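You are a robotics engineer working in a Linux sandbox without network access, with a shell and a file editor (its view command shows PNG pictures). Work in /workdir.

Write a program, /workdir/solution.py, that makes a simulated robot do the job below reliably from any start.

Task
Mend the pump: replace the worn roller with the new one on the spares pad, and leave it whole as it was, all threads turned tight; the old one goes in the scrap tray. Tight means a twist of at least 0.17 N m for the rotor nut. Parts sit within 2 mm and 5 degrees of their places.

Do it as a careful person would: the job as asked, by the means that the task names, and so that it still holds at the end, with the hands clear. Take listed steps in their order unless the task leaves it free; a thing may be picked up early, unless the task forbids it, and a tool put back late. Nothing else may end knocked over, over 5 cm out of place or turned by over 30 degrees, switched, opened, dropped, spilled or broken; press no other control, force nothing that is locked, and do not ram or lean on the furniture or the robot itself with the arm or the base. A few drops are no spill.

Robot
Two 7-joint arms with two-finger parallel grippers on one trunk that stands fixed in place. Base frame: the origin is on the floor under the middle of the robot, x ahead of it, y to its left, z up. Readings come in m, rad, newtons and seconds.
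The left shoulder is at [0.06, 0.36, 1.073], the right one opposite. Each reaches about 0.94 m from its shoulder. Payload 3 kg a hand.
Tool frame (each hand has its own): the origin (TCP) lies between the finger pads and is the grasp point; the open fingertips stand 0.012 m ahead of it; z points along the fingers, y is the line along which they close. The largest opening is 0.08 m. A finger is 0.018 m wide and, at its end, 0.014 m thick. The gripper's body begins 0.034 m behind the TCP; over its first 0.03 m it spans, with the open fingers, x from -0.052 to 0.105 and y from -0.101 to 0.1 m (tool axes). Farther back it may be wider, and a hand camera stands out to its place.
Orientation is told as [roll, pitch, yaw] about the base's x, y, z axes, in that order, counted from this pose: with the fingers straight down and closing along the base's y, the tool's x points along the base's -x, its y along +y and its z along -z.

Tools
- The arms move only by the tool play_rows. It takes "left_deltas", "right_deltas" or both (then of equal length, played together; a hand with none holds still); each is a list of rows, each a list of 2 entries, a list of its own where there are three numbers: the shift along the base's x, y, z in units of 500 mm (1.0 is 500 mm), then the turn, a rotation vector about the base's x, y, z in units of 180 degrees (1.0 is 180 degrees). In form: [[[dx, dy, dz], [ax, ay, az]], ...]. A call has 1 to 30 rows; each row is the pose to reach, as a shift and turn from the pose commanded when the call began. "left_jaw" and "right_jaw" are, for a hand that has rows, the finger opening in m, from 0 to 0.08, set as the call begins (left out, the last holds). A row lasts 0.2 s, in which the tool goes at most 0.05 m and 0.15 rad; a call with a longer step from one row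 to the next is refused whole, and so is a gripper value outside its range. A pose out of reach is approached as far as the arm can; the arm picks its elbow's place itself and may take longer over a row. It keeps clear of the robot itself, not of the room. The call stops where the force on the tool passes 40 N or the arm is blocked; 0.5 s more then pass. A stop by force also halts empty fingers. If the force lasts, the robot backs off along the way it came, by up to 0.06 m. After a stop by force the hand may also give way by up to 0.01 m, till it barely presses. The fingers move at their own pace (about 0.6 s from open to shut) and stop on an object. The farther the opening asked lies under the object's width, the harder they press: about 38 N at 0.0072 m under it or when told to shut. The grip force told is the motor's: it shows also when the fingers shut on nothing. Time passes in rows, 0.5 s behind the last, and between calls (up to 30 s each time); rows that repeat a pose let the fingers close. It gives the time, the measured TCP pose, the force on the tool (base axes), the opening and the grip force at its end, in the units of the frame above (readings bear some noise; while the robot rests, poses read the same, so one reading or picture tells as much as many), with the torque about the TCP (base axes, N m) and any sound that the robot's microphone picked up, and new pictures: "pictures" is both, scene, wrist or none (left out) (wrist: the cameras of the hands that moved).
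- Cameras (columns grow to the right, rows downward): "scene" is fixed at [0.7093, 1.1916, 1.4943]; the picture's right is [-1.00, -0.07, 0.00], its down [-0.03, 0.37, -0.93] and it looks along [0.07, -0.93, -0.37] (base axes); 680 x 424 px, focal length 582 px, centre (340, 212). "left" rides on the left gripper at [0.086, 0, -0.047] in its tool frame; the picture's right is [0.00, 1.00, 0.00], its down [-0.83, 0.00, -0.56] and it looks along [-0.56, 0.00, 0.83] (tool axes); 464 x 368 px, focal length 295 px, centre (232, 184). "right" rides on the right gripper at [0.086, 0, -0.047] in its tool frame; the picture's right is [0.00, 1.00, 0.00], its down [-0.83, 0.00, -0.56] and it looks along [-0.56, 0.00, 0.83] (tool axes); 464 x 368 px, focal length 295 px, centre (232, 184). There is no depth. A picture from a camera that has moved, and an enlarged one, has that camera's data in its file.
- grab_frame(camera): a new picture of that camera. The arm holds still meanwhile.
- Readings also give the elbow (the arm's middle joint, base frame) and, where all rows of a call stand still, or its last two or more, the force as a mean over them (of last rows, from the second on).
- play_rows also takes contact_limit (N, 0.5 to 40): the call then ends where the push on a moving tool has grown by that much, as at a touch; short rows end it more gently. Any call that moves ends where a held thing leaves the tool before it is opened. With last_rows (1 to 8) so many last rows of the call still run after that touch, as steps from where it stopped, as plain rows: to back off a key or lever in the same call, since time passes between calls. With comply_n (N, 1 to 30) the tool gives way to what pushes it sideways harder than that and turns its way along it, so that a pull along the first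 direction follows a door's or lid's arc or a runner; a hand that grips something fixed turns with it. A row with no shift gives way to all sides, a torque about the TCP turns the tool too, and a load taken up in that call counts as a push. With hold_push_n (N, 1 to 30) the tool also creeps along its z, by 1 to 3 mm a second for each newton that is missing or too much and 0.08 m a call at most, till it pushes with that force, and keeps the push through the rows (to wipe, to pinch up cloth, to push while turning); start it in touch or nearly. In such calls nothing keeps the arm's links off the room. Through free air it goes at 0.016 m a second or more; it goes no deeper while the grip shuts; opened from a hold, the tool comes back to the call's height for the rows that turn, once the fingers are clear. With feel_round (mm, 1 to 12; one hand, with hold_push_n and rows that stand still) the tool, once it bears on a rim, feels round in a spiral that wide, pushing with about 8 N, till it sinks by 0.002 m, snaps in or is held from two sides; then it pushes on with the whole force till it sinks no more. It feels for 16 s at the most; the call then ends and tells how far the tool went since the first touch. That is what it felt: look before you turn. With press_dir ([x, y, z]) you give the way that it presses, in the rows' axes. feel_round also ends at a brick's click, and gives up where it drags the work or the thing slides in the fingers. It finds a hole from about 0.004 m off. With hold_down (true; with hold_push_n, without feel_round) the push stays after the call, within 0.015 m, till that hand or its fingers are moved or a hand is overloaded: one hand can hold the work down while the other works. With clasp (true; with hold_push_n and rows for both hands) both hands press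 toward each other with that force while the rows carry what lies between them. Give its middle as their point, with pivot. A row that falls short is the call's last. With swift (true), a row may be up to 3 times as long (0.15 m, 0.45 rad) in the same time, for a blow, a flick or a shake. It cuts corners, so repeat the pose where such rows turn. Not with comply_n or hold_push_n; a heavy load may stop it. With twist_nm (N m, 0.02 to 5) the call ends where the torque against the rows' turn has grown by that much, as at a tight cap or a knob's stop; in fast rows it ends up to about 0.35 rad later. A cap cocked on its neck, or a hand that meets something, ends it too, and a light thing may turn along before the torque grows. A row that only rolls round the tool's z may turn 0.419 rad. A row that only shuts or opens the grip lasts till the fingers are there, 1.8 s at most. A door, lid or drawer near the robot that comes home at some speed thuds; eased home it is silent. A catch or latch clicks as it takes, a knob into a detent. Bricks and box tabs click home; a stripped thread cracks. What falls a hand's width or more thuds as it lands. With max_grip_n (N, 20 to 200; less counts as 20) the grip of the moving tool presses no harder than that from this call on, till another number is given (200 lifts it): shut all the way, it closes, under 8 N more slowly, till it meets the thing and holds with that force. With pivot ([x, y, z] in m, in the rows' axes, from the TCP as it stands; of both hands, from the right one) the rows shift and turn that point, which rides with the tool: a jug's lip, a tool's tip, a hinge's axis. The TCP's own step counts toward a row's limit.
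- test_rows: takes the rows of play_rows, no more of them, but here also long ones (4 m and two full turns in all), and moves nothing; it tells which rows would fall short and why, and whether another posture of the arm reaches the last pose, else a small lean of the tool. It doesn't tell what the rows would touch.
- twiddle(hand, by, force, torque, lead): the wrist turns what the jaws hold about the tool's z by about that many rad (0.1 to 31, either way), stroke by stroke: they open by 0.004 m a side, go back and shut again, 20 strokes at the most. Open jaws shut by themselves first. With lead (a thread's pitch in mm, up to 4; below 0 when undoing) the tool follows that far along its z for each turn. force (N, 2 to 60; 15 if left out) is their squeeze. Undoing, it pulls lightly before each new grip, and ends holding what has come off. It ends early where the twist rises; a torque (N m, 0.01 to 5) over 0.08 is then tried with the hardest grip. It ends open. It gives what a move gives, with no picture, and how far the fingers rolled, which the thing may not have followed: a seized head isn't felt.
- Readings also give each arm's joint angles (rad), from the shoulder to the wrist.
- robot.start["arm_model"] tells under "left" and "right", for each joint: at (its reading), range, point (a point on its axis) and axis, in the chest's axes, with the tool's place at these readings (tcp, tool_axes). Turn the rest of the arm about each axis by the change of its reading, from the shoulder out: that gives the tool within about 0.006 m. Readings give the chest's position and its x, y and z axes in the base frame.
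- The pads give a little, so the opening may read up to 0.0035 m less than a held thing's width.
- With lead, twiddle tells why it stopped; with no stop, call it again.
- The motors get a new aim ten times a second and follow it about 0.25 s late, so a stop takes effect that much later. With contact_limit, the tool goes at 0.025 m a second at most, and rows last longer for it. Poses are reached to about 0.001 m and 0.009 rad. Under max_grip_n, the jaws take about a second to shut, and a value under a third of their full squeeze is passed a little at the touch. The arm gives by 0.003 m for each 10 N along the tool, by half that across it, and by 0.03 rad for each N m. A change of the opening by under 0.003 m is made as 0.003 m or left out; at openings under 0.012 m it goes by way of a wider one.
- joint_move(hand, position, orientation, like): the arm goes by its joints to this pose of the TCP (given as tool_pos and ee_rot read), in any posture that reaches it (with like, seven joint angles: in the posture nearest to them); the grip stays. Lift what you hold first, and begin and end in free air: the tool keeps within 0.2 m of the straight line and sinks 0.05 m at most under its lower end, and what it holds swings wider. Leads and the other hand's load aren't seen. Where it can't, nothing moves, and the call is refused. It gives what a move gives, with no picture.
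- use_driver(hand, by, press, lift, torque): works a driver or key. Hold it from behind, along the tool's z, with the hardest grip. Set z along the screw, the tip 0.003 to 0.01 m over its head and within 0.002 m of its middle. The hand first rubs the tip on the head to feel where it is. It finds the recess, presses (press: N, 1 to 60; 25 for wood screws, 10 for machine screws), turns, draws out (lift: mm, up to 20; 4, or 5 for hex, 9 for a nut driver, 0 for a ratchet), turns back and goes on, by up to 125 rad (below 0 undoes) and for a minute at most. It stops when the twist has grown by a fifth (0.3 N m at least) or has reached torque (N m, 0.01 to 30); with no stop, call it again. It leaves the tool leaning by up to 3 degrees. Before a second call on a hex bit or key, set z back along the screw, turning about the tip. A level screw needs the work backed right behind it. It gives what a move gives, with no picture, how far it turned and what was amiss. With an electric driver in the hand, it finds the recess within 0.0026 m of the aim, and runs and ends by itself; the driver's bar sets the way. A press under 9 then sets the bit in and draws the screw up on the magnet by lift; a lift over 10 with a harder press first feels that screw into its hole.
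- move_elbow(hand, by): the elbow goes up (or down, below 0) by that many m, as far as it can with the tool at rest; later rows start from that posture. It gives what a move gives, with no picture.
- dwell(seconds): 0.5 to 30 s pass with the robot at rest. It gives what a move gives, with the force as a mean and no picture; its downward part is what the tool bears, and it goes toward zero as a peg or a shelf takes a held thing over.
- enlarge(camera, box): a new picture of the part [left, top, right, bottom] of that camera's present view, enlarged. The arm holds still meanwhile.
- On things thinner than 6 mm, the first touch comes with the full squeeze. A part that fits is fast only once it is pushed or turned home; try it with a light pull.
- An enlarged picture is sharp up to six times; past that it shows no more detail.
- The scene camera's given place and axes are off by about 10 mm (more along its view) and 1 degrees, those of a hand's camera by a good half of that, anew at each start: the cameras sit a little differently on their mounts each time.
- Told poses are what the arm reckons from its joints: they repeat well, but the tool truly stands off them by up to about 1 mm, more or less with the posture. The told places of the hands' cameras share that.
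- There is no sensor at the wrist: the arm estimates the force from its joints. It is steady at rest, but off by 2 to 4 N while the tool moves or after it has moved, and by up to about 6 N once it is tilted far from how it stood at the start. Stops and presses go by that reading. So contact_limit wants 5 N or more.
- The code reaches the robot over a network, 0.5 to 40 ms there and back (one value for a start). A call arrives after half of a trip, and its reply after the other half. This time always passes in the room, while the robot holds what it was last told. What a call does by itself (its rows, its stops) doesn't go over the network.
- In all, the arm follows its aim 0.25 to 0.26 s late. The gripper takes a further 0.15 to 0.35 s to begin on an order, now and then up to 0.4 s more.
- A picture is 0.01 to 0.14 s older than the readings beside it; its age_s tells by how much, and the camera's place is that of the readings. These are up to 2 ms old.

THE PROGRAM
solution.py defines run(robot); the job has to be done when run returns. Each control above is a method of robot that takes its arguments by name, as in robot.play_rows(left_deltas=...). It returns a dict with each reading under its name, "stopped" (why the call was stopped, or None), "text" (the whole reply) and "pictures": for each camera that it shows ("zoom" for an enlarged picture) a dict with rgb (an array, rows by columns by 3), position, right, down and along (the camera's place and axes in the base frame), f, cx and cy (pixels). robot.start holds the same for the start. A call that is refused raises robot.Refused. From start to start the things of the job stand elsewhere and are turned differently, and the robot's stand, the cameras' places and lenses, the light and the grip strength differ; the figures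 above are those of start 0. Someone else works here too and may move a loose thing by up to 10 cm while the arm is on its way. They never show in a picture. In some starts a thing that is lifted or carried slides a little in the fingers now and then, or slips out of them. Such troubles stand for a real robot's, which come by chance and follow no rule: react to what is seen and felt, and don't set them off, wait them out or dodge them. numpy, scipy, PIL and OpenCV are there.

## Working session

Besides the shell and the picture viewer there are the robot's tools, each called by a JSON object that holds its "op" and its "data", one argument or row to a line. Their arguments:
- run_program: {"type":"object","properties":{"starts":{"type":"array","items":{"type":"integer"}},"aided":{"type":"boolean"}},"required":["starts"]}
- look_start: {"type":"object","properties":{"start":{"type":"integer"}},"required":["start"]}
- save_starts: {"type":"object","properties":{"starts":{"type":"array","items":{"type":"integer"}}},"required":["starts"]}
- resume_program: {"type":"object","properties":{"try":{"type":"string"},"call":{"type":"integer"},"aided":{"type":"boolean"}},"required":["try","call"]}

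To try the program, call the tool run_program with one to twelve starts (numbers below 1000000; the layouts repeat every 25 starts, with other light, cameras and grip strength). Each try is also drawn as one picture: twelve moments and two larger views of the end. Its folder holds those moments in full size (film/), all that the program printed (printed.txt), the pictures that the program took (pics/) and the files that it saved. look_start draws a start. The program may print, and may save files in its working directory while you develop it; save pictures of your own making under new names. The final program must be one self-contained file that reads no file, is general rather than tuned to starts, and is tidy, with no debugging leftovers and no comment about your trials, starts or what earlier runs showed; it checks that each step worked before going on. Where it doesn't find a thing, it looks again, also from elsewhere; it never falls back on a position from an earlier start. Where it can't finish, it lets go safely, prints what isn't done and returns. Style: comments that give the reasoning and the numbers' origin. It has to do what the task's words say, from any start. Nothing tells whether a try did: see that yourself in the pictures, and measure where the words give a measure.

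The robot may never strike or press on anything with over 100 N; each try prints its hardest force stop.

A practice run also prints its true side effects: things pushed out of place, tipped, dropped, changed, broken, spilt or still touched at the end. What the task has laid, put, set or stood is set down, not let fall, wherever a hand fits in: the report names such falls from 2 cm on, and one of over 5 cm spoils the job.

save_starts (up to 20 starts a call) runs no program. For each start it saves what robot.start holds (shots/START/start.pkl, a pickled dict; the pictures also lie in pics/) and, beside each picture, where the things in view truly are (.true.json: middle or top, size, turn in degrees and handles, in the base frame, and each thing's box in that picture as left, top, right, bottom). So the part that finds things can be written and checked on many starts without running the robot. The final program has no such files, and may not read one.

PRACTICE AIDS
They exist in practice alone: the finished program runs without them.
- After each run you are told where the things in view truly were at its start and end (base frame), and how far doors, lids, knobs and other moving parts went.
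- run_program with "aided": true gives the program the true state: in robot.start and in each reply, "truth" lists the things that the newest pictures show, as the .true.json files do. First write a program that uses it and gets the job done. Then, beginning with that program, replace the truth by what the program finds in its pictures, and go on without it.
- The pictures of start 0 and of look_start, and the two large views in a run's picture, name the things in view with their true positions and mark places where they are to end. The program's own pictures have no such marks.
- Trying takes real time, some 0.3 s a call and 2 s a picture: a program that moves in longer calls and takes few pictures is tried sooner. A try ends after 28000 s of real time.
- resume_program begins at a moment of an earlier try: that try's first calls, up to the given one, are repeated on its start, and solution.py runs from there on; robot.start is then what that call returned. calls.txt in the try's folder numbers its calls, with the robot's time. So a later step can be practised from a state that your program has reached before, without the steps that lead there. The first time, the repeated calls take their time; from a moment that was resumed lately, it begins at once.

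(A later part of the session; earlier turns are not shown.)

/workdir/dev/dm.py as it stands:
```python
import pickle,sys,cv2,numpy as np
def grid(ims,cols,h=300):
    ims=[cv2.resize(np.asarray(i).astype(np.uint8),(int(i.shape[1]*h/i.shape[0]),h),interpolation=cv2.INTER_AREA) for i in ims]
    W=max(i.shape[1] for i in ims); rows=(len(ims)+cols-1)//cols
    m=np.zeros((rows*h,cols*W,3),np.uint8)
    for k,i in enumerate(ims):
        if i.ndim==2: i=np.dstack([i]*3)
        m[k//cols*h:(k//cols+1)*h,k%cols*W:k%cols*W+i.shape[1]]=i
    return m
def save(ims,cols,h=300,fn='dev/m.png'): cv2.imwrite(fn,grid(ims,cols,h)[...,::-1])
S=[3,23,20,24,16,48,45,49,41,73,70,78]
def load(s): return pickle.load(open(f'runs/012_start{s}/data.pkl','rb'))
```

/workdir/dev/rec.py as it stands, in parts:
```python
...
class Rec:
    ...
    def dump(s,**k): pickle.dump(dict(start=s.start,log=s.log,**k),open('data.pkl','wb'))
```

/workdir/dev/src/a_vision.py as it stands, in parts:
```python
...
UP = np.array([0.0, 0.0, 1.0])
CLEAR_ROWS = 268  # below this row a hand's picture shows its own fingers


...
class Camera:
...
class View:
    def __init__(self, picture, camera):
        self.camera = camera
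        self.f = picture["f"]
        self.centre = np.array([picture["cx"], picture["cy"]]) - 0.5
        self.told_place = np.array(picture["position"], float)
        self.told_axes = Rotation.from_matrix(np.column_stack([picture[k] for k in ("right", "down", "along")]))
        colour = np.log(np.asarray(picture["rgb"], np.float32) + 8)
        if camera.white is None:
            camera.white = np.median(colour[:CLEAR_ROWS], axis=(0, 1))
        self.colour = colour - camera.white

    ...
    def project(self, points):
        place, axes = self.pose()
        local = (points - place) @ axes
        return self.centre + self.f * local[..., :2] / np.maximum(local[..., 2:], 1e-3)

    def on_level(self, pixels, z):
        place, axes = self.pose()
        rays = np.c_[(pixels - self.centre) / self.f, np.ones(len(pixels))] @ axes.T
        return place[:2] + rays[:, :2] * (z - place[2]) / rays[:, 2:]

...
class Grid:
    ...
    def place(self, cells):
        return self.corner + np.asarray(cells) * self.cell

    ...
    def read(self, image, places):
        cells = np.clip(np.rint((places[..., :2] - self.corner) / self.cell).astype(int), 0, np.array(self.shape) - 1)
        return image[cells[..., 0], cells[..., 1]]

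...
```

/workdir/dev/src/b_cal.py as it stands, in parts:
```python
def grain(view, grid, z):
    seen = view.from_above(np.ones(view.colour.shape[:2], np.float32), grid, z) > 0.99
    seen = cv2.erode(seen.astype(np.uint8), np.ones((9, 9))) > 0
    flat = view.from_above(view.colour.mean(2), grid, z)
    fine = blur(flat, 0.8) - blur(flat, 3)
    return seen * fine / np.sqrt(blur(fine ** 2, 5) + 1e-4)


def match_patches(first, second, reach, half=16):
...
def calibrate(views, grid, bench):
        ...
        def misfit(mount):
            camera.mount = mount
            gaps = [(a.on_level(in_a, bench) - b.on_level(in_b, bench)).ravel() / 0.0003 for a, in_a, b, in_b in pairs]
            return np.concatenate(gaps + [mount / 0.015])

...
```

{"op": "run_program", "data": {
  "starts": [100,101,102,104,108,110,111,112,116,119,123,124],
  "aided": true
}}

```text
start 100: the program ran to its end; ended at 44 s after 36 calls; force stops 0; side effects: none; picture: runs/013_start100/film.png
truly, at the start (base frame, m): roller middle [0.817, 0.144, 0.947], turned -90.0 degrees; roller middle [0.817, 0.096, 0.947], turned -90.0 degrees; roller middle [0.851, 0.29, 0.884], turned 70.0 degrees; rotor plate middle [0.796, 0.12, 0.969], turned -90.0 degrees; rotor nut middle [0.803, 0.12, 0.984], turned -90.0 degrees; pump guard middle [0.803, 0.12, 0.972], turned -90.0 degrees; worn roller middle [0.775, 0.12, 0.947], turned -90.0 degrees; scrap top [0.768, -0.08, 0.874], turned -90.0 degrees; scrap tray middle [0.768, -0.08, 0.882], turned -90.0 degrees
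truly, at the end (base frame, m): roller middle [0.817, 0.096, 0.947], turned -90.0 degrees; roller middle [0.851, 0.29, 0.884], turned 70.0 degrees; rotor plate middle [0.796, 0.12, 0.969], turned -90.0 degrees; rotor nut middle [0.803, 0.12, 0.984], turned -90.0 degrees; pump guard middle [0.803, 0.12, 0.972], turned -90.0 degrees; worn roller middle [0.775, 0.12, 0.947], turned -90.0 degrees; scrap top [0.768, -0.08, 0.874], turned -90.0 degrees; peristaltic pump middle [0.795, 0.12, 0.93], turned -90.0 degrees; spares pad middle [0.758, 0.3, 0.871], turned -90.0 degrees; scrap tray middle [0.768, -0.08, 0.882], turned -90.0 degrees; leaflet middle [1.063, 0.124, 1.003], turned -109.0 degrees
right 460 0.11 bench 0.8737
left 317 0.16 bench 0.8802
err [-0.3 -0.7 -0.7] [-0.007  0.    -0.002]
err [0.4 0.  0.1] [-0.002 -0.005 -0.002]
, as far along as the tool got tip 1.0243 [-0.1  0.1  1. ]

start 101: the program ran to its end; ended at 42 s after 36 calls; force stops 0; side effects: none; picture: runs/013_start101/film.png
truly, at the start (base frame, m): roller middle [0.717, -0.006, 0.947], turned -90.0 degrees; roller middle [0.717, -0.054, 0.947], turned -90.0 degrees; roller middle [0.753, 0.168, 0.884], turned -36.0 degrees; rotor plate middle [0.696, -0.03, 0.969], turned -90.0 degrees; rotor nut middle [0.703, -0.03, 0.984], turned -90.0 degrees; pump guard middle [0.703, -0.03, 0.972], turned -90.0 degrees; worn roller middle [0.675, -0.03, 0.947], turned -90.0 degrees; scrap top [0.668, -0.23, 0.874], turned -90.0 degrees; scrap tray middle [0.668, -0.23, 0.882], turned -90.0 degrees; spares pad middle [0.658, 0.15, 0.871], turned -90.0 degrees; peristaltic pump middle [0.695, -0.03, 0.93], turned -90.0 degrees
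truly, at the end (base frame, m): roller middle [0.717, -0.006, 0.947], turned -90.0 degrees; roller middle [0.717, -0.054, 0.947], turned -90.0 degrees; roller middle [0.753, 0.168, 0.884], turned -36.0 degrees; rotor plate middle [0.696, -0.03, 0.969], turned -90.0 degrees; rotor nut middle [0.703, -0.03, 0.984], turned -90.0 degrees; pump guard middle [0.703, -0.03, 0.972], turned -90.0 degrees; worn roller middle [0.675, -0.03, 0.947], turned -90.0 degrees; scrap top [0.668, -0.23, 0.874], turned -90.0 degrees; peristaltic pump middle [0.695, -0.03, 0.93], turned -90.0 degrees; leaflet middle [0.925, 0.071, 1.003], turned -93.0 degrees; spares pad middle [0.658, 0.15, 0.871], turned -90.0 degrees; scrap tray middle [0.668, -0.23, 0.882], turned -90.0 degrees
left 501 0.14 bench 0.8637
right 3 0.00 bench 0.8580
err [ 0.4 -0.9  0.7] [ 0.002  0.002 -0.002]
err [ 0.2  0.2 -0.3] [-0.004 -0.006  0.007]
, as far along as the tool got tip 1.0242 [-1.8  1.   1.8]

start 102: the program crashed; ended at 26 s after 29 calls; force stops 9, the hardest at 55 N; side effects: none; picture: runs/013_start102/film.png
truly, at the start (base frame, m): roller middle [0.817, 0.144, 0.947], turned -90.0 degrees; roller middle [0.817, 0.096, 0.947], turned -90.0 degrees; roller middle [0.744, 0.235, 0.884], turned -115.0 degrees; rotor plate middle [0.796, 0.12, 0.969], turned -90.0 degrees; rotor nut middle [0.803, 0.12, 0.984], turned -90.0 degrees; pump guard middle [0.803, 0.12, 0.972], turned -90.0 degrees; worn roller middle [0.775, 0.12, 0.947], turned -90.0 degrees; scrap top [0.768, -0.08, 0.874], turned -90.0 degrees; scrap tray middle [0.768, -0.08, 0.882], turned -90.0 degrees
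truly, at the end (base frame, m): roller middle [0.818, 0.096, 0.947], turned -90.0 degrees; roller middle [0.744, 0.235, 0.884], turned -115.0 degrees; rotor plate middle [0.797, 0.12, 0.969], turned -90.0 degrees; rotor nut middle [0.804, 0.12, 0.984], turned -90.0 degrees; pump guard middle [0.804, 0.12, 0.973], turned -62.0 degrees; worn roller middle [0.776, 0.12, 0.947], turned -89.0 degrees; scrap top [0.768, -0.08, 0.874], turned -90.0 degrees; spares pad middle [0.758, 0.3, 0.871], turned -90.0 degrees; leaflet middle [1.07, 0.234, 1.003], turned -75.0 degrees; top lab drawer unit drawer middle [0.892, 0.9, 0.744], slid to 0.0 (shut 0.0, open 0.445); peristaltic pump middle [0.796, 0.12, 0.93], turned -90.0 degrees
truly, parts that move: top lab drawer unit drawer slides from 0 (shut) to 445 (open) mm: 0 at the start, 0 to 0 on the way, 0 at the end; second lab drawer unit drawer slides from 0 (shut) to 445 (open) mm: 0 at the start, 0 to 0 on the way, 0 at the end
stopped in row 10 (right hand): the force on the tool passed its limit at 40 N (the readings are from after the stop); the commanded pose is now the measured one
stopped in row 2 (right hand): the force on the tool passed its limit at 40 N (the readings are from after the stop); the commanded pose is now the measured one
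stopped in row 4 (right hand): the force on the tool passed its limit at 55 N (the readings are from after the stop); the commanded pose is now the measured one
right 149 0.21 bench 0.7724
stopped in row 15 (left hand): the force on the tool passed its limit at 40 N (the readings are from after the stop); the commanded pose is now the measured one
stopped in row 2 (left hand): the force on the tool passed its limit at 40 N (the readings are from after the stop); the commanded pose is now the measured one
stopped in row 2 (left hand): the force on the tool passed its limit at 40 N (the readings are from after the stop); the commanded pose is now the measured one
stopped in row 2 (left hand): the force on the tool passed its limit at 50 N (the readings are from after the stop); the commanded pose is now the measured one
stopped in row 4 (left hand): the force on the tool passed its limit at 46 N (the readings are from after the stop); the commanded pose is now the measured one
left 37 0.35 bench 0.8207
Traceback (most recent call last):
  File "solution.py", line 253, in run
    px=w.project(np.r_[c,1.02]); robot.enlarge(camera=h.name,box=[int(px[0]-77),int(px[1]-61),int(px[0]+77),int(px[1]+61)])
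                                 ~~~~~~~~~~~~~^^^^^^^^^^^^^^^^^^^^^^^^^^^^^^^^^^^^^^^^^^^^^^^^^^^^^^^^^^^^^^^^^^^^^^^^^^^^^
  File "solution.py", line 228, in call
    r=f(**k); s.log.append(dict(call=n,tag=s.tag,args=k,rep=r)); return r
Refused: -87611 is not a number from 0 to 464

start 104: the program crashed; ended at 36 s after 29 calls; force stops 0; side effects: none; picture: runs/013_start104/film.png
truly, at the start (base frame, m): roller middle [0.767, -0.006, 0.947], turned -90.0 degrees; roller middle [0.767, -0.054, 0.947], turned -90.0 degrees; roller middle [0.747, -0.146, 0.884], turned 105.0 degrees; rotor plate middle [0.746, -0.03, 0.969], turned -90.0 degrees; rotor nut middle [0.753, -0.03, 0.984], turned -90.0 degrees; pump guard middle [0.753, -0.03, 0.972], turned -90.0 degrees; worn roller middle [0.725, -0.03, 0.947], turned -90.0 degrees; scrap top [0.718, -0.23, 0.874], turned -90.0 degrees; spares pad middle [0.708, 0.15, 0.871], turned -90.0 degrees; scrap tray middle [0.718, -0.23, 0.882], turned -90.0 degrees; peristaltic pump middle [0.745, -0.03, 0.93], turned -90.0 degrees
truly, at the end (base frame, m): roller middle [0.767, -0.006, 0.947], turned -90.0 degrees; roller middle [0.747, -0.146, 0.884], turned 105.0 degrees; rotor plate middle [0.746, -0.03, 0.969], turned -90.0 degrees; rotor nut middle [0.753, -0.03, 0.984], turned -90.0 degrees; pump guard middle [0.753, -0.03, 0.972], turned -90.0 degrees; worn roller middle [0.725, -0.03, 0.947], turned -90.0 degrees; scrap top [0.718, -0.23, 0.874], turned -90.0 degrees; peristaltic pump middle [0.745, -0.03, 0.93], turned -90.0 degrees; spares pad middle [0.708, 0.15, 0.871], turned -90.0 degrees; leaflet middle [0.991, -0.007, 1.003], turned -82.0 degrees; scrap tray middle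 [0.718, -0.23, 0.882], turned -90.0 degrees
left 56 1.57 bench 0.8680
right 95 0.29 bench 0.8746
Traceback (most recent call last):
  File "solution.py", line 253, in run
    px=w.project(np.r_[c,1.02]); robot.enlarge(camera=h.name,box=[int(px[0]-77),int(px[1]-61),int(px[0]+77),int(px[1]+61)])
                                 ~~~~~~~~~~~~~^^^^^^^^^^^^^^^^^^^^^^^^^^^^^^^^^^^^^^^^^^^^^^^^^^^^^^^^^^^^^^^^^^^^^^^^^^^^^
  File "solution.py", line 228, in call
    r=f(**k); s.log.append(dict(call=n,tag=s.tag,args=k,rep=r)); return r
Refused: 615 is not a number from 0 to 464

start 108: the program ran to its end; ended at 43 s after 36 calls; force stops 0; side effects: none; picture: runs/013_start108/film.png
truly, at the start (base frame, m): roller middle [0.717, -0.056, 0.947], turned -90.0 degrees; roller middle [0.717, -0.104, 0.947], turned -90.0 degrees; roller middle [0.584, -0.061, 0.884], turned -66.0 degrees; rotor plate middle [0.696, -0.08, 0.969], turned -90.0 degrees; rotor nut middle [0.703, -0.08, 0.984], turned -90.0 degrees; pump guard middle [0.703, -0.08, 0.972], turned -90.0 degrees; worn roller middle [0.675, -0.08, 0.947], turned -90.0 degrees; scrap top [0.668, -0.28, 0.874], turned -90.0 degrees; scrap tray middle [0.668, -0.28, 0.882], turned -90.0 degrees; spares pad middle [0.658, 0.1, 0.871], turned -90.0 degrees; peristaltic pump middle [0.695, -0.08, 0.93], turned -90.0 degrees
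truly, at the end (base frame, m): roller middle [0.717, -0.056, 0.947], turned -90.0 degrees; roller middle [0.717, -0.104, 0.947], turned -90.0 degrees; roller middle [0.584, -0.061, 0.884], turned -66.0 degrees; rotor plate middle [0.696, -0.08, 0.969], turned -90.0 degrees; rotor nut middle [0.703, -0.08, 0.984], turned -90.0 degrees; pump guard middle [0.703, -0.08, 0.972], turned -90.0 degrees; worn roller middle [0.675, -0.08, 0.947], turned -90.0 degrees; scrap top [0.668, -0.28, 0.874], turned -90.0 degrees; peristaltic pump middle [0.695, -0.08, 0.93], turned -90.0 degrees; spares pad middle [0.658, 0.1, 0.871], turned -90.0 degrees; scrap tray middle [0.668, -0.28, 0.882], turned -90.0 degrees; leaflet middle [0.96, 0.002, 1.003], turned -102.0 degrees
left 74 1.85 bench 0.8680
right 44 1.57 bench 0.8680
err [ 0.4 -0.4 -0.1] [ 0.002  0.    -0.005]
err [-0.6  0.3  0.3] [-0.002 -0.003  0.002]
, as far along as the tool got tip 1.0239 [-0.3 -1.   2.7]

start 110: the program ran to its end; ended at 45 s after 36 calls; force stops 0; side effects: none; picture: runs/013_start110/film.png
truly, at the start (base frame, m): roller middle [0.717, 0.044, 0.947], turned -90.0 degrees; roller middle [0.717, -0.004, 0.947], turned -90.0 degrees; roller middle [0.606, 0.219, 0.886], turned -72.0 degrees; rotor plate middle [0.696, 0.02, 0.969], turned -90.0 degrees; rotor nut middle [0.703, 0.02, 0.984], turned -90.0 degrees; pump guard middle [0.703, 0.02, 0.972], turned -90.0 degrees; worn roller middle [0.675, 0.02, 0.947], turned -90.0 degrees; scrap top [0.668, -0.18, 0.874], turned -90.0 degrees; spares pad middle [0.649, 0.196, 0.871], turned -97.0 degrees; peristaltic pump middle [0.695, 0.02, 0.93], turned -90.0 degrees; scrap tray middle [0.668, -0.18, 0.882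], turned -90.0 degrees
truly, at the end (base frame, m): roller middle [0.717, -0.004, 0.947], turned -90.0 degrees; roller middle [0.606, 0.219, 0.886], turned -72.0 degrees; rotor plate middle [0.696, 0.02, 0.969], turned -90.0 degrees; rotor nut middle [0.703, 0.02, 0.984], turned -90.0 degrees; pump guard middle [0.703, 0.02, 0.972], turned -90.0 degrees; worn roller middle [0.675, 0.02, 0.947], turned -90.0 degrees; scrap top [0.668, -0.18, 0.874], turned -90.0 degrees; peristaltic pump middle [0.695, 0.02, 0.93], turned -90.0 degrees; spares pad middle [0.649, 0.196, 0.871], turned -97.0 degrees; leaflet middle [0.94, 0.118, 1.003], turned -89.0 degrees; scrap tray middle [0.668, -0.18, 0.882], turned -90.0 degrees
right 267 0.21 bench 0.8670
left 646 0.10 bench 0.8738
err [-0.4 -0.7  0.3] [ 0.     0.    -0.007]
err [ 0.1  0.2 -0.2] [0.    0.    0.002]
, as far along as the tool got tip 1.0239 [0.6 0.1 0.3]

start 111: the program ran to its end; ended at 45 s after 36 calls; force stops 0; side effects: none; picture: runs/013_start111/film.png
truly, at the start (base frame, m): roller middle [0.767, -0.006, 0.947], turned -90.0 degrees; roller middle [0.767, -0.054, 0.947], turned -90.0 degrees; roller middle [0.696, 0.078, 0.884], turned 15.0 degrees; rotor plate middle [0.746, -0.03, 0.969], turned -90.0 degrees; rotor nut middle [0.753, -0.03, 0.984], turned -90.0 degrees; pump guard middle [0.753, -0.03, 0.972], turned -90.0 degrees; worn roller middle [0.725, -0.03, 0.947], turned -90.0 degrees; scrap top [0.718, -0.23, 0.874], turned -90.0 degrees; scrap tray middle [0.718, -0.23, 0.882], turned -90.0 degrees; spares pad middle [0.708, 0.15, 0.871], turned -90.0 degrees
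truly, at the end (base frame, m): roller middle [0.767, -0.006, 0.947], turned -90.0 degrees; roller middle [0.767, -0.054, 0.947], turned -90.0 degrees; roller middle [0.696, 0.078, 0.884], turned 15.0 degrees; rotor plate middle [0.746, -0.03, 0.969], turned -90.0 degrees; rotor nut middle [0.753, -0.03, 0.984], turned -90.0 degrees; pump guard middle [0.753, -0.03, 0.972], turned -90.0 degrees; worn roller middle [0.725, -0.03, 0.947], turned -90.0 degrees; scrap top [0.718, -0.23, 0.874], turned -90.0 degrees; peristaltic pump middle [0.745, -0.03, 0.93], turned -90.0 degrees; leaflet middle [1.001, -0.025, 1.003], turned -90.0 degrees; spares pad middle [0.708, 0.15, 0.871], turned -90.0 degrees; scrap tray middle [0.718, -0.23, 0.882], turned -90.0 degrees
left 392 0.22 bench 0.8721
right 409 0.17 bench 0.8580
err [ 0.5 -1.   0.5] [ 0.007 -0.003 -0.005]
err [0.4 0.8 0. ] [-0.007 -0.002  0.004]
, as far along as the tool got tip 1.0252 [-2.  -2.6  1.4]

start 112: the program ran to its end; ended at 41 s after 36 calls; force stops 0; side effects: none; picture: runs/013_start112/film.png
truly, at the start (base frame, m): roller middle [0.717, -0.056, 0.947], turned -90.0 degrees; roller middle [0.717, -0.104, 0.947], turned -90.0 degrees; roller middle [0.722, 0.083, 0.884], turned -35.0 degrees; rotor plate middle [0.696, -0.08, 0.969], turned -90.0 degrees; rotor nut middle [0.703, -0.08, 0.984], turned -90.0 degrees; pump guard middle [0.703, -0.08, 0.972], turned -90.0 degrees; worn roller middle [0.675, -0.08, 0.947], turned -90.0 degrees; scrap top [0.668, -0.28, 0.874], turned -90.0 degrees; spares pad middle [0.658, 0.1, 0.871], turned -90.0 degrees
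truly, at the end (base frame, m): roller middle [0.717, -0.056, 0.947], turned -90.0 degrees; roller middle [0.717, -0.104, 0.947], turned -90.0 degrees; roller middle [0.722, 0.083, 0.884], turned -35.0 degrees; rotor plate middle [0.696, -0.08, 0.969], turned -90.0 degrees; rotor nut middle [0.703, -0.08, 0.984], turned -90.0 degrees; pump guard middle [0.703, -0.08, 0.972], turned -90.0 degrees; worn roller middle [0.675, -0.08, 0.947], turned -90.0 degrees; scrap top [0.668, -0.28, 0.874], turned -90.0 degrees; peristaltic pump middle [0.695, -0.08, 0.93], turned -90.0 degrees; spares pad middle [0.658, 0.1, 0.871], turned -90.0 degrees; scrap tray middle [0.668, -0.28, 0.882], turned -90.0 degrees; leaflet middle [0.968, -0.147, 1.003], turned -77.0 degrees
left 9 0.04 bench 0.8738
right 3 0.00 bench 0.8780
err [ 0.1 -0.1  0.4] [-0.004  0.002  0.002]
err [ 0.1 -0.2  0.4] [-0.004  0.002  0.002]
, as far along as the tool got tip 1.0245 [ 0.3  0.9 -0.1]

start 116: the program ran to its end; ended at 43 s after 36 calls; force stops 0; side effects: none; picture: runs/013_start116/film.png
truly, at the start (base frame, m): roller middle [0.717, 0.044, 0.947], turned -90.0 degrees; roller middle [0.717, -0.004, 0.947], turned -90.0 degrees; roller middle [0.825, 0.15, 0.884], turned 96.0 degrees; rotor plate middle [0.696, 0.02, 0.969], turned -90.0 degrees; rotor nut middle [0.703, 0.02, 0.984], turned -90.0 degrees; pump guard middle [0.703, 0.02, 0.972], turned -90.0 degrees; worn roller middle [0.675, 0.02, 0.947], turned -90.0 degrees; scrap top [0.668, -0.18, 0.874], turned -90.0 degrees; spares pad middle [0.658, 0.2, 0.871], turned -90.0 degrees; scrap tray middle [0.668, -0.18, 0.882], turned -90.0 degrees; peristaltic pump middle [0.695, 0.02, 0.93], turned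 -90.0 degrees
truly, at the end (base frame, m): roller middle [0.717, -0.004, 0.947], turned -90.0 degrees; roller middle [0.825, 0.15, 0.884], turned 96.0 degrees; rotor plate middle [0.696, 0.02, 0.969], turned -90.0 degrees; rotor nut middle [0.703, 0.02, 0.984], turned -90.0 degrees; pump guard middle [0.703, 0.02, 0.972], turned -90.0 degrees; worn roller middle [0.675, 0.02, 0.947], turned -90.0 degrees; scrap top [0.668, -0.18, 0.874], turned -90.0 degrees; peristaltic pump middle [0.695, 0.02, 0.93], turned -90.0 degrees; spares pad middle [0.658, 0.2, 0.871], turned -90.0 degrees; scrap tray middle [0.668, -0.18, 0.882], turned -90.0 degrees; leaflet middle [0.967, 0.02, 1.003], turned -92.0 degrees
right 186 1.10 bench 0.8680
left 591 0.10 bench 0.8759
err [-0.4 -0.2 -0.5] [-0.003  0.002 -0.003]
err [ 0.2 -0.1  0. ] [0.005 0.002 0.005]
, as far along as the tool got tip 1.0244 [ 0.6 -0.8  1.2]

start 119: the program ran to its end; ended at 46 s after 36 calls; force stops 0; side effects: none; picture: runs/013_start119/film.png
truly, at the start (base frame, m): roller middle [0.767, 0.044, 0.947], turned -90.0 degrees; roller middle [0.767, -0.004, 0.947], turned -90.0 degrees; roller middle [0.651, 0.125, 0.884], turned 158.0 degrees; rotor plate middle [0.746, 0.02, 0.969], turned -90.0 degrees; rotor nut middle [0.753, 0.02, 0.984], turned -90.0 degrees; pump guard middle [0.753, 0.02, 0.972], turned -90.0 degrees; worn roller middle [0.725, 0.02, 0.947], turned -90.0 degrees; scrap top [0.718, -0.18, 0.874], turned -90.0 degrees; scrap tray middle [0.718, -0.18, 0.882], turned -90.0 degrees; spares pad middle [0.708, 0.2, 0.871], turned -90.0 degrees; peristaltic pump middle [0.745, 0.02, 0.93], turned -90.0 degrees
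truly, at the end (base frame, m): roller middle [0.767, -0.004, 0.947], turned -90.0 degrees; roller middle [0.651, 0.125, 0.884], turned 158.0 degrees; rotor plate middle [0.746, 0.02, 0.969], turned -90.0 degrees; rotor nut middle [0.753, 0.02, 0.984], turned -90.0 degrees; pump guard middle [0.753, 0.02, 0.972], turned -90.0 degrees; worn roller middle [0.725, 0.02, 0.947], turned -90.0 degrees; scrap top [0.718, -0.18, 0.874], turned -90.0 degrees; peristaltic pump middle [0.745, 0.02, 0.93], turned -90.0 degrees; spares pad middle [0.708, 0.2, 0.871], turned -90.0 degrees; scrap tray middle [0.718, -0.18, 0.882], turned -90.0 degrees; leaflet middle [1.066, 0.068, 1.003], turned -87.0 degrees
right 191 0.97 bench 0.8680
left 570 0.12 bench 0.8655
err [0.5 0.3 0.6] [-0.003 -0.007 -0.002]
err [-0.5  0.1 -1. ] [ 0.002  0.    -0.002]
, as far along as the tool got tip 1.0242 [ 0.9 -0.5  1.3]

start 123: the program ran to its end; ended at 43 s after 36 calls; force stops 0; side effects: none; picture: runs/013_start123/film.png
truly, at the start (base frame, m): roller middle [0.717, 0.144, 0.947], turned -90.0 degrees; roller middle [0.717, 0.096, 0.947], turned -90.0 degrees; roller middle [0.733, 0.246, 0.884], turned -133.0 degrees; rotor plate middle [0.696, 0.12, 0.969], turned -90.0 degrees; rotor nut middle [0.703, 0.12, 0.984], turned -90.0 degrees; pump guard middle [0.703, 0.12, 0.972], turned -90.0 degrees; worn roller middle [0.675, 0.12, 0.947], turned -90.0 degrees; scrap top [0.668, -0.08, 0.874], turned -90.0 degrees; scrap tray middle [0.668, -0.08, 0.882], turned -90.0 degrees; spares pad middle [0.658, 0.3, 0.871], turned -90.0 degrees; peristaltic pump middle [0.695, 0.12, 0.93], turned -90.0 degrees
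truly, at the end (base frame, m): roller middle [0.717, 0.144, 0.947], turned -90.0 degrees; roller middle [0.717, 0.096, 0.947], turned -90.0 degrees; roller middle [0.733, 0.246, 0.884], turned -133.0 degrees; rotor plate middle [0.696, 0.12, 0.969], turned -90.0 degrees; rotor nut middle [0.703, 0.12, 0.984], turned -90.0 degrees; pump guard middle [0.703, 0.12, 0.972], turned -90.0 degrees; worn roller middle [0.675, 0.12, 0.947], turned -90.0 degrees; scrap top [0.668, -0.08, 0.874], turned -90.0 degrees; peristaltic pump middle [0.695, 0.12, 0.93], turned -90.0 degrees; leaflet middle [0.907, 0.078, 1.003], turned -87.0 degrees; spares pad middle [0.658, 0.3, 0.871], turned -90.0 degrees; scrap tray middle [0.668, -0.08, 0.882], turned -90.0 degrees
right 102 1.61 bench 0.8780
left 518 0.16 bench 0.8711
err [-0.5 -1.   0.5] [-0.003  0.005  0.005]
err [ 0.3 -0.3  0.2] [ 0.002 -0.002 -0.004]
, as far along as the tool got tip 1.0245 [1.3 0.9 1.4]

start 124: the program crashed; ended at 38 s after 29 calls; force stops 0; side effects: none; picture: runs/013_start124/film.png
truly, at the start (base frame, m): roller middle [0.717, 0.044, 0.947], turned -90.0 degrees; roller middle [0.717, -0.004, 0.947], turned -90.0 degrees; roller middle [0.773, 0.141, 0.884], turned 175.0 degrees; rotor plate middle [0.696, 0.02, 0.969], turned -90.0 degrees; rotor nut middle [0.703, 0.02, 0.984], turned -90.0 degrees; pump guard middle [0.703, 0.02, 0.972], turned -90.0 degrees; worn roller middle [0.675, 0.02, 0.947], turned -90.0 degrees; scrap top [0.668, -0.18, 0.874], turned -90.0 degrees; scrap tray middle [0.668, -0.18, 0.882], turned -90.0 degrees
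truly, at the end (base frame, m): roller middle [0.717, 0.044, 0.947], turned -90.0 degrees; roller middle [0.773, 0.141, 0.884], turned 175.0 degrees; rotor plate middle [0.696, 0.02, 0.969], turned -90.0 degrees; rotor nut middle [0.703, 0.02, 0.984], turned -90.0 degrees; pump guard middle [0.703, 0.02, 0.972], turned -90.0 degrees; worn roller middle [0.675, 0.02, 0.947], turned -90.0 degrees; scrap top [0.668, -0.18, 0.874], turned -90.0 degrees; peristaltic pump middle [0.695, 0.02, 0.93], turned -90.0 degrees; spares pad middle [0.658, 0.2, 0.871], turned -90.0 degrees; scrap tray middle [0.668, -0.18, 0.882], turned -90.0 degrees; leaflet middle [1.002, 0.121, 1.003], turned -97.0 degrees
right 202 0.95 bench 0.8780
left 152 0.21 bench 0.8651
Traceback (most recent call last):
  File "solution.py", line 253, in run
    px=w.project(np.r_[c,1.02]); robot.enlarge(camera=h.name,box=[int(px[0]-77),int(px[1]-61),int(px[0]+77),int(px[1]+61)])
                                 ~~~~~~~~~~~~~^^^^^^^^^^^^^^^^^^^^^^^^^^^^^^^^^^^^^^^^^^^^^^^^^^^^^^^^^^^^^^^^^^^^^^^^^^^^^
  File "solution.py", line 228, in call
    r=f(**k); s.log.append(dict(call=n,tag=s.tag,args=k,rep=r)); return r
Refused: -255 is not a number from 0 to 464
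```

```bash
cd /workdir; cat > dev/t_sv.py <<'E'
import sys; sys.path.insert(0,'dev')
from dm import save
import pickle,glob
exec(open('dev/src/a_vision.py').read()+open('dev/src/b_cal.py').read())
np.set_printoptions(precision=2,suppress=True,linewidth=150)
def load(s,run='013'): return pickle.load(open(f'runs/{run}_start{s}/data.pkl','rb'))
def pics(D,tag): return [list(l['rep']['pictures'].values())[0] for l in D['log'] if l['tag']==tag and l['rep'].get('pictures')]
S=[100,101,104,108,110,111,112,116,119,123,124]
if __name__=='__main__':
    print([ (s,np.round(load(s)['p'],3).tolist()) for s in S+[102]])
    ims=[]
    for s,h in [(112,'right'),(108,'left')]:
        D=load(s); cam=Camera(); V=[View(p,cam) for p in pics(D,'survey '+h)]
        g=Grid(D['p']+(0,0.22*(1 if h=='left' else -1),0),(0.42,0.52),0.001)
        ims+=[v_ for v_ in [p['rgb'] for p in pics(D,'survey '+h)][:3]]
        ims+=[np.clip(128+50*grain(v,g,0.87),0,255) for v in V[:2]]
    save(ims,5,320)
E
python3 dev/t_sv.py
```

```text
[(100, [0.808, 0.112, 0.95]), (101, [0.72, -0.024, 0.94]), (104, [0.756, -0.028, 0.95]), (108, [0.704, -0.076, 0.95]), (110, [0.704, 0.02, 0.96]), (111, [0.768, -0.04, 0.94]), (112, [0.704, -0.08, 0.96]), (116, [0.708, 0.02, 0.95]), (119, [0.756, 0.016, 0.95]), (123, [0.708, 0.112, 0.96]), (124, [0.7, 0.02, 0.96]), (102, [0.996, 0.324, 0.7])]
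```

View /workdir/dev/m.png

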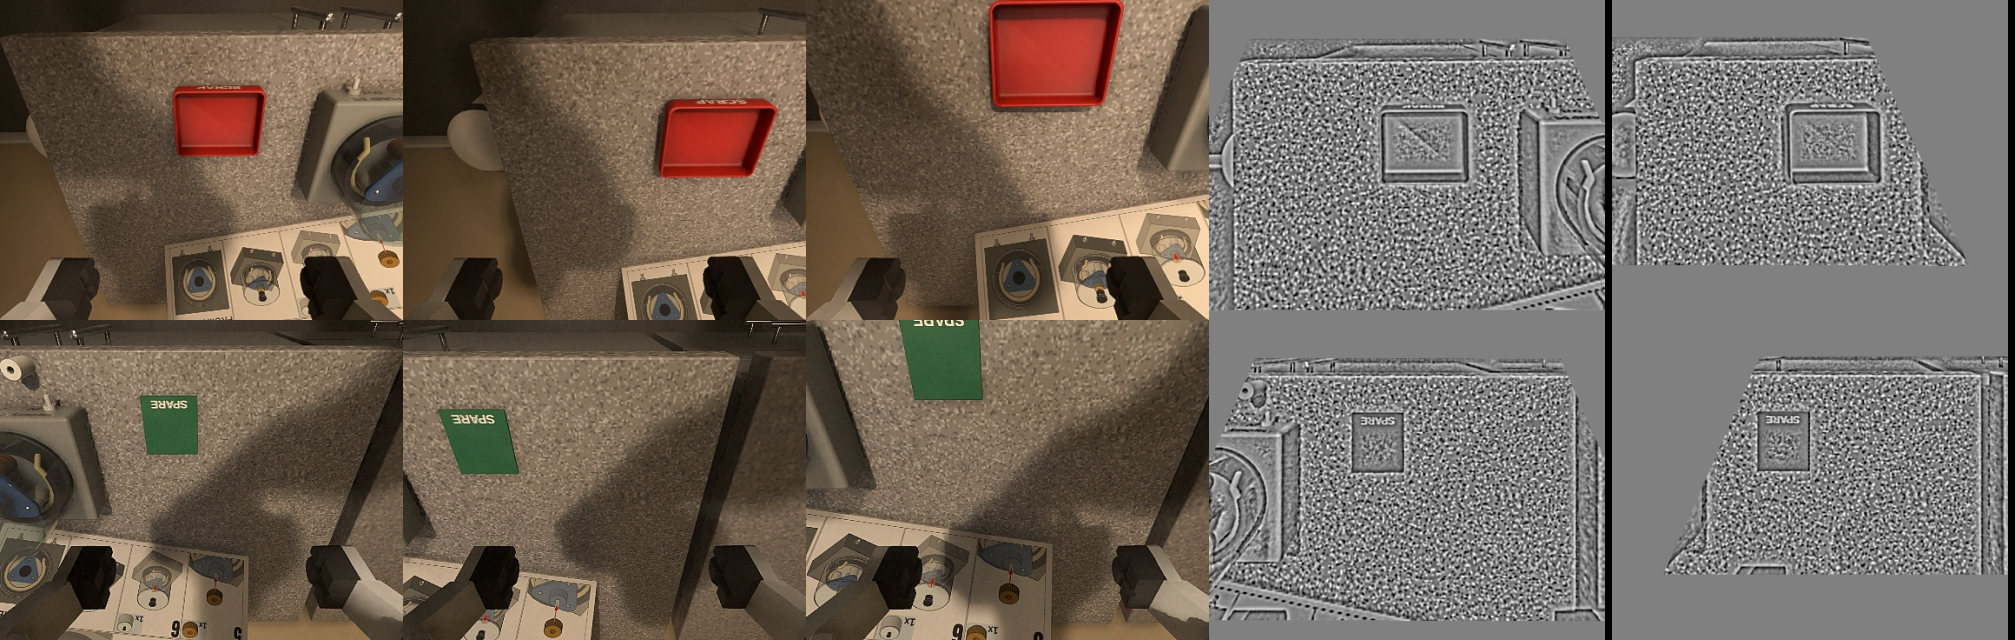

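```bash
cd /workdir; cat > /tmp/t.py <<'E'
import sys; sys.path.insert(0,'dev')
from t_sv import *
import t_sv
ls=t_sv.least_squares
def dbg(f,x,**k):
    r=ls(f,x,**k); print('   ',len(r.fun)//2,r.x*1000,r.nfev,r.status,'%.2f'%(np.median(abs(r.fun))*.3)); return r
t_sv.least_squares=dbg
for s,h in [(112,'right'),(108,'left'),(104,'left')]:
    D=load(s); cam=Camera(); V=[View(p,cam) for p in pics(D,'survey '+h)]
    g=Grid(D['p']+(0,0.22*(1 if h=='left' else -1),0),(0.42,0.52),0.001)
    print(s,V[0].f,calibrate(V,g,D['p'][2]-0.082))
E
python3 /tmp/t.py
```

```text
    330 [162.81 184.25 116.06   6.91 -11.46  13.69] 13 2 0.11
    330 [174.   185.65 116.99   6.84 -11.59  13.55] 5 2 0.10
    85 [-343.22   28.17    8.58   25.86   -5.96    5.07] 9 2 0.26
    85 [-337.06  299.03  192.83   24.64   -4.85    5.74] 7 2 0.14
    3 [-0.  0.  0.  0.  0.  0.] 10 1 0.00
    3 [-0.  0.  0.  0.  0.  0.] 1 1 0.00
112 294.6 (np.int64(3), np.float64(0.0))
    370 [-116.88  123.04   70.75   11.83    2.39   -1.46] 14 2 0.12
    370 [169.76 706.15 467.14  10.24   2.93   0.63] 10 2 0.10
    3 [0. 0. 0. 0. 0. 0.] 16 1 0.00
    3 [0. 0. 0. 0. 0. 0.] 1 1 0.00
    730 [0. 0. 0. 0. 0. 0.] 2 3 1.85
    730 [0. 0. 0. 0. 0. 0.] 2 3 1.85
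108 294.6 (np.int64(74), np.float64(1.8486963659525015))
    363 [-487.78 -383.78 -255.74   12.1   -16.71   -3.41] 12 2 0.34
    363 [-720.92 -912.3  -615.52   13.78  -22.46   -1.99] 9 2 0.30
    3 [ 0.  0. -0.  0. -0.  0.] 13 1 0.00
    3 [ 0.  0. -0.  0. -0.  0.] 1 1 0.00
    658 [-0. -0. -0.  0. -0. -0.] 2 2 1.57
    658 [-0. -0. -0.  0. -0. -0.] 2 2 1.57
104 294.6 (np.int64(56), np.float64(1.5705429762495338))
```

```bash
cd /workdir; python3 - <<'E'
import re
p='dev/src/b_cal.py'; s=open(p).read()
a=s.index('            gaps = [')
s=s[:a]+'''            gaps = np.concatenate([a.on_level(in_a, bench) - b.on_level(in_b, bench) for a, in_a, b, in_b in pairs])
            return np.r_[np.arcsinh(gaps.ravel() / 0.0002), mount / 0.005]

        fit = least_squares(misfit, camera.mount, x_scale=0.01, method="lm")
        camera.mount = fit.x
    return np.sum(np.abs(fit.fun) < 1) // 2, np.median(np.abs(fit.fun)) * 0.2
'''
open(p,'w').write(s)
p='dev/src/a_vision.py'; s=open(p).read()
s=s.replace('CLEAR_ROWS = 268  # below this row a hand\'s picture shows its own fingers\n','')
s=s.replace("        colour = np.log(","        self.clear_rows = int(self.centre[1] + 0.22 * self.f)\n        colour = np.log(").replace('CLEAR_ROWS','self.clear_rows')
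open(p,'w').write(s)
E
cat > /tmp/t.py <<'E'
import sys; sys.path.insert(0,'dev')
from t_sv import *
import time
M={}
for s in S:
  for h in ('left','right'):
    D=load(s); cam=Camera(); V=[View(p,cam) for p in pics(D,'survey '+h)]
    g=Grid(D['p']+(0,0.22*(1 if h=='left' else -1),0),(0.42,0.52),0.001); t=time.time()
    n,e=calibrate(V,g,D['p'][2]-0.082); b=D['p'][2]-0.082-V[0].told_axes.apply(cam.mount[:3])[2]
    cam.mount=np.zeros(6); n2,e2=calibrate(V,g,0.87)
    print(s,h,n,'%.2f bench %.4f'%(e,b),n2,'%.2f'%e2,cam.mount*1000,'%.1f'%(time.time()-t)); M[s,h]=cam
pickle.dump({k:(c.mount,c.white) for k,c in M.items()},open('dev/m13.pkl','wb'))
E
python3 /tmp/t.py
```

```text
100 left 781 0.13 bench 0.8807 782 0.13 [ 1.68  1.67 14.09  0.84 -3.53 -0.94] 1.4
100 right 340 0.10 bench 0.8735 322 0.11 [-5.26 14.46 14.16 -8.14  6.55  0.41] 1.2
101 left 819 0.13 bench 0.8641 829 0.13 [-9.42 -1.85 -8.43  2.59  3.35  7.48] 1.3
101 right 444 0.20 bench 0.8745 418 0.21 [1.07 0.99 6.   7.26 6.46 0.21] 1.4
104 left 292 0.39 bench 0.8755 293 0.38 [-0.28 -2.5   4.97 -4.86 -8.54  1.09] 1.7
104 right 120 0.34 bench 0.8762 117 0.34 [-85.59 -19.45  -5.19  -2.13  -0.95  -7.06] 1.7
108 left 711 0.20 bench 0.8585 705 0.20 [-4.3   8.34 -8.3   8.43  4.26 -0.84] 1.8
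108 right 383 0.28 bench 0.8643 439 0.25 [ -2.32  -2.11  -8.18  -6.08   0.76 -11.64] 2.3
110 left 1033 0.13 bench 0.8742 1077 0.12 [-2.15 -0.86  4.69  7.22 -1.75 -3.37] 1.5
110 right 265 0.21 bench 0.8675 279 0.20 [-52.41  26.5   15.17   3.46  -2.02   1.49] 1.7
111 left 275 0.19 bench 0.8717 259 0.19 [-16.15  -5.82  -1.97   7.81   0.44   9.15] 1.7
111 right 655 0.14 bench 0.8593 628 0.15 [  7.87   2.07 -11.64  11.36   3.62   7.59] 1.6
112 left 403 0.32 bench 0.8744 397 0.32 [ 3.52  1.16  6.16  3.91  1.48 -2.35] 2.0
112 right 240 0.23 bench 0.8718 229 0.26 [  1.05  29.37  22.04   9.55 -12.05   2.79] 1.5
116 left 744 0.16 bench 0.8760 748 0.16 [-2.06 -6.24  3.    5.54 -7.59  7.02] 1.4
116 right 545 0.21 bench 0.8632 540 0.22 [-4.33  3.66 -5.72  3.97 13.01 11.91] 1.6
119 left 830 0.17 bench 0.8650 823 0.17 [ 4.92  1.9  -4.71 -3.89  0.86  4.19] 1.6
119 right 442 0.25 bench 0.8676 439 0.25 [  1.22  -1.09  -3.69  -3.97  -2.6  -10.73] 1.6
123 left 395 0.13 bench 0.8715 416 0.13 [ -5.45 -19.51 -11.43  12.81   8.28   6.43] 1.6
123 right 674 0.18 bench 0.8662 689 0.17 [ 1.42 -2.81 -6.31 -1.82 -0.26 -4.14] 1.6
124 left 565 0.27 bench 0.8645 580 0.27 [ 1.05  4.45 -3.59 10.36  5.62 -2.75] 2.2
124 right 399 0.28 bench 0.8758 400 0.28 [-0.68 -0.11  6.96  3.04  5.51  0.08] 1.8
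```

```bash
cd /workdir; cat > /tmp/t.py <<'E'
import sys; sys.path.insert(0,'dev')
from t_sv import *
def pairs_of(views,grid,bench,reach):
    grains=[grain(v,grid,bench) for v in views]; P=[]
    for i in range(len(views)):
        for j in range(i):
            pl=np.insert(grid.place(match_patches(grains[i],grains[j],reach)),2,bench,axis=2)
            if len(pl): P.append((i,j,views[i].project(pl[:,0]),views[j].project(pl[:,1])))
    return P
for s,h in [(104,'left'),(112,'left'),(100,'left'),(124,'right')]:
    D=load(s); cam=Camera(); PP=pics(D,'survey '+h); V=[View(p,cam) for p in PP]
    g=Grid(D['p']+(0,0.22*(1 if h=='left' else -1),0),(0.42,0.52),0.001)
    calibrate(V,g,0.87); P=pairs_of(V,g,0.87,4)
    print(s,PP[1]['position'],PP[1]['along'],PP[1]['f'],PP[1]['age_s'],PP[1]['cx'])
    def fit(usef,per,k1):
        f0=PP[0]['f']; T=[(v.told_place.copy(),v.told_axes) for v in V]
        def mis(x):
            cam.mount=x[:6]
            for k,v in enumerate(V):
                v.f=f0*(1+x[6]*usef); v.told_place=T[k][0]+per*x[8+3*k:11+3*k]
            und=lambda p:V[0].centre+(p-V[0].centre)*(1+k1*x[7]*(((p-V[0].centre)/f0)**2).sum(1,keepdims=True))
            gp=np.concatenate([V[i].on_level(und(a),0.87)-V[j].on_level(und(b),0.87) for i,j,a,b in P])
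            return np.r_[np.arcsinh(gp.ravel()/0.0002),x[:6]/0.005,x[6:8]/0.1,x[8:]/0.0002]
        r=least_squares(mis,np.r_[cam.mount,np.zeros(2+18)],x_scale=0.01,method='lm')
        print('  f',usef,'per',per,'k1',k1,'%.3f'%(np.median(abs(r.fun))*0.2),r.x[:8]*1000,r.x[8:]*1000 if per and k1 else '')
        for k,v in enumerate(V): v.told_place=T[k][0]
    for a in [(0,0,0),(1,0,0),(0,0,1),(0,1,0),(1,0,1),(1,1,1)]: fit(*a)
E
python3 /tmp/t.py
```

```text
104 [0.58 0.29 1.13] [ 0.56 -0.   -0.83] 294.6 0.09 232.0
  f 0 per 0 k1 0 0.381 [-0.26 -2.49  4.97 -4.84 -8.59  1.11  0.    0.  ] 
  f 1 per 0 k1 0 0.376 [  0.18  -2.36   7.49  -4.18 -10.39   1.08  -8.92   0.  ] 
  f 0 per 0 k1 1 0.381 [-0.5  -2.1   4.62 -3.48 -7.88  1.26  0.   -5.73] 
  f 0 per 1 k1 0 0.129 [ -0.98  -4.8    4.94 -10.56  -8.36  -2.37   0.     0.  ] 
  f 1 per 0 k1 1 0.378 [-0.16 -2.11  6.73 -3.36 -9.2   1.25 -7.26 -4.91] 
  f 1 per 1 k1 1 0.135 [ -0.76  -4.64   7.37 -10.08  -9.66  -1.45  -9.11   2.72] [-0.51  0.82 -2.32 -0.46  0.04  0.02 -0.09  0.43  0.12  0.83 -0.23  0.84  0.08 -0.85  1.06  0.16 -0.2   0.26]
112 [0.53 0.24 1.14] [ 0.56 -0.   -0.83] 294.6 0.124 232.0
  f 0 per 0 k1 0 0.320 [ 3.52  1.17  6.16  3.93  1.5  -2.33  0.    0.  ] 
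  f 1 per 0 k1 0 0.310 [ 2.99  0.45  2.77  1.17  3.39 -2.85 10.99  0.  ] 
  f 0 per 0 k1 1 0.320 [ 3.57  1.16  6.21  3.9   1.36 -2.36  0.    0.78] 
  f 0 per 1 k1 0 0.099 [ 4.12  0.79  5.69  2.51 -1.6  -5.08  0.    0.  ] 
  f 1 per 0 k1 1 0.310 [ 3.08  0.36  2.79  0.89  3.17 -2.94 11.23  1.37] 
  f 1 per 1 k1 1 0.098 [ 4.11  0.74  5.52  2.34 -1.53 -5.09  0.65  0.32] [-0.15  0.51 -1.52  0.54  0.25 -0.48 -0.4   0.2  -0.32  0.06 -0.5   0.25 -0.43 -0.24  0.87  0.38 -0.22  1.2 ]
100 [0.63 0.43 1.13] [ 0.56 -0.   -0.83] 294.6 0.039 232.0
  f 0 per 0 k1 0 0.124 [ 1.69  1.67 14.09  0.84 -3.54 -0.94  0.    0.  ] 
  f 1 per 0 k1 0 0.129 [ 1.81  1.71 14.92  1.06 -4.01 -0.87 -2.97  0.  ] 
  f 0 per 0 k1 1 0.125 [ 1.76  1.6  14.29  0.63 -3.76 -1.    0.    2.67] 
  f 0 per 1 k1 0 0.043 [ 1.49  1.99 14.38  2.14 -3.11 -0.5   0.    0.  ] 
  f 1 per 0 k1 1 0.125 [ 1.88  1.64 15.07  0.86 -4.22 -0.94 -2.82  2.63] 
  f 1 per 1 k1 1 0.042 [ 1.53  2.03 14.75  2.29 -3.29 -0.37 -1.39  0.46] [-0.05 -0.28  0.32  0.05  0.08  0.1  -0.    0.23 -0.15  0.06 -0.1  -0.24 -0.07 -0.11  0.04  0.01  0.17 -0.08]
124 [ 0.52 -0.3   1.14] [ 0.56  0.   -0.83] 294.6 0.108 232.0
  f 0 per 0 k1 0 0.280 [-0.68 -0.12  6.97  3.02  5.51  0.07  0.    0.  ] 
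  f 1 per 0 k1 0 0.279 [-0.63 -0.14  6.79  2.94  5.34  0.07  0.65  0.  ] 
  f 0 per 0 k1 1 0.270 [-0.95 -0.28  7.28  2.54  6.2   0.25  0.    4.  ] 
  f 0 per 1 k1 0 0.117 [ 0.5  -1.02  8.38  1.34  2.35  1.24  0.    0.  ] 
  f 1 per 0 k1 1 0.268 [-1.01 -0.26  7.48  2.62  6.41  0.24 -0.71  4.09] 
  f 1 per 1 k1 1 0.117 [ 0.48 -1.22  7.77  0.65  2.27  1.32  2.36  1.4 ] [-0.04 -0.13 -0.76  0.49  0.39  0.27 -0.32 -0.68 -0.64 -0.13  0.1   0.47  0.05  0.16 -0.05 -0.04  0.16  0.71]
```

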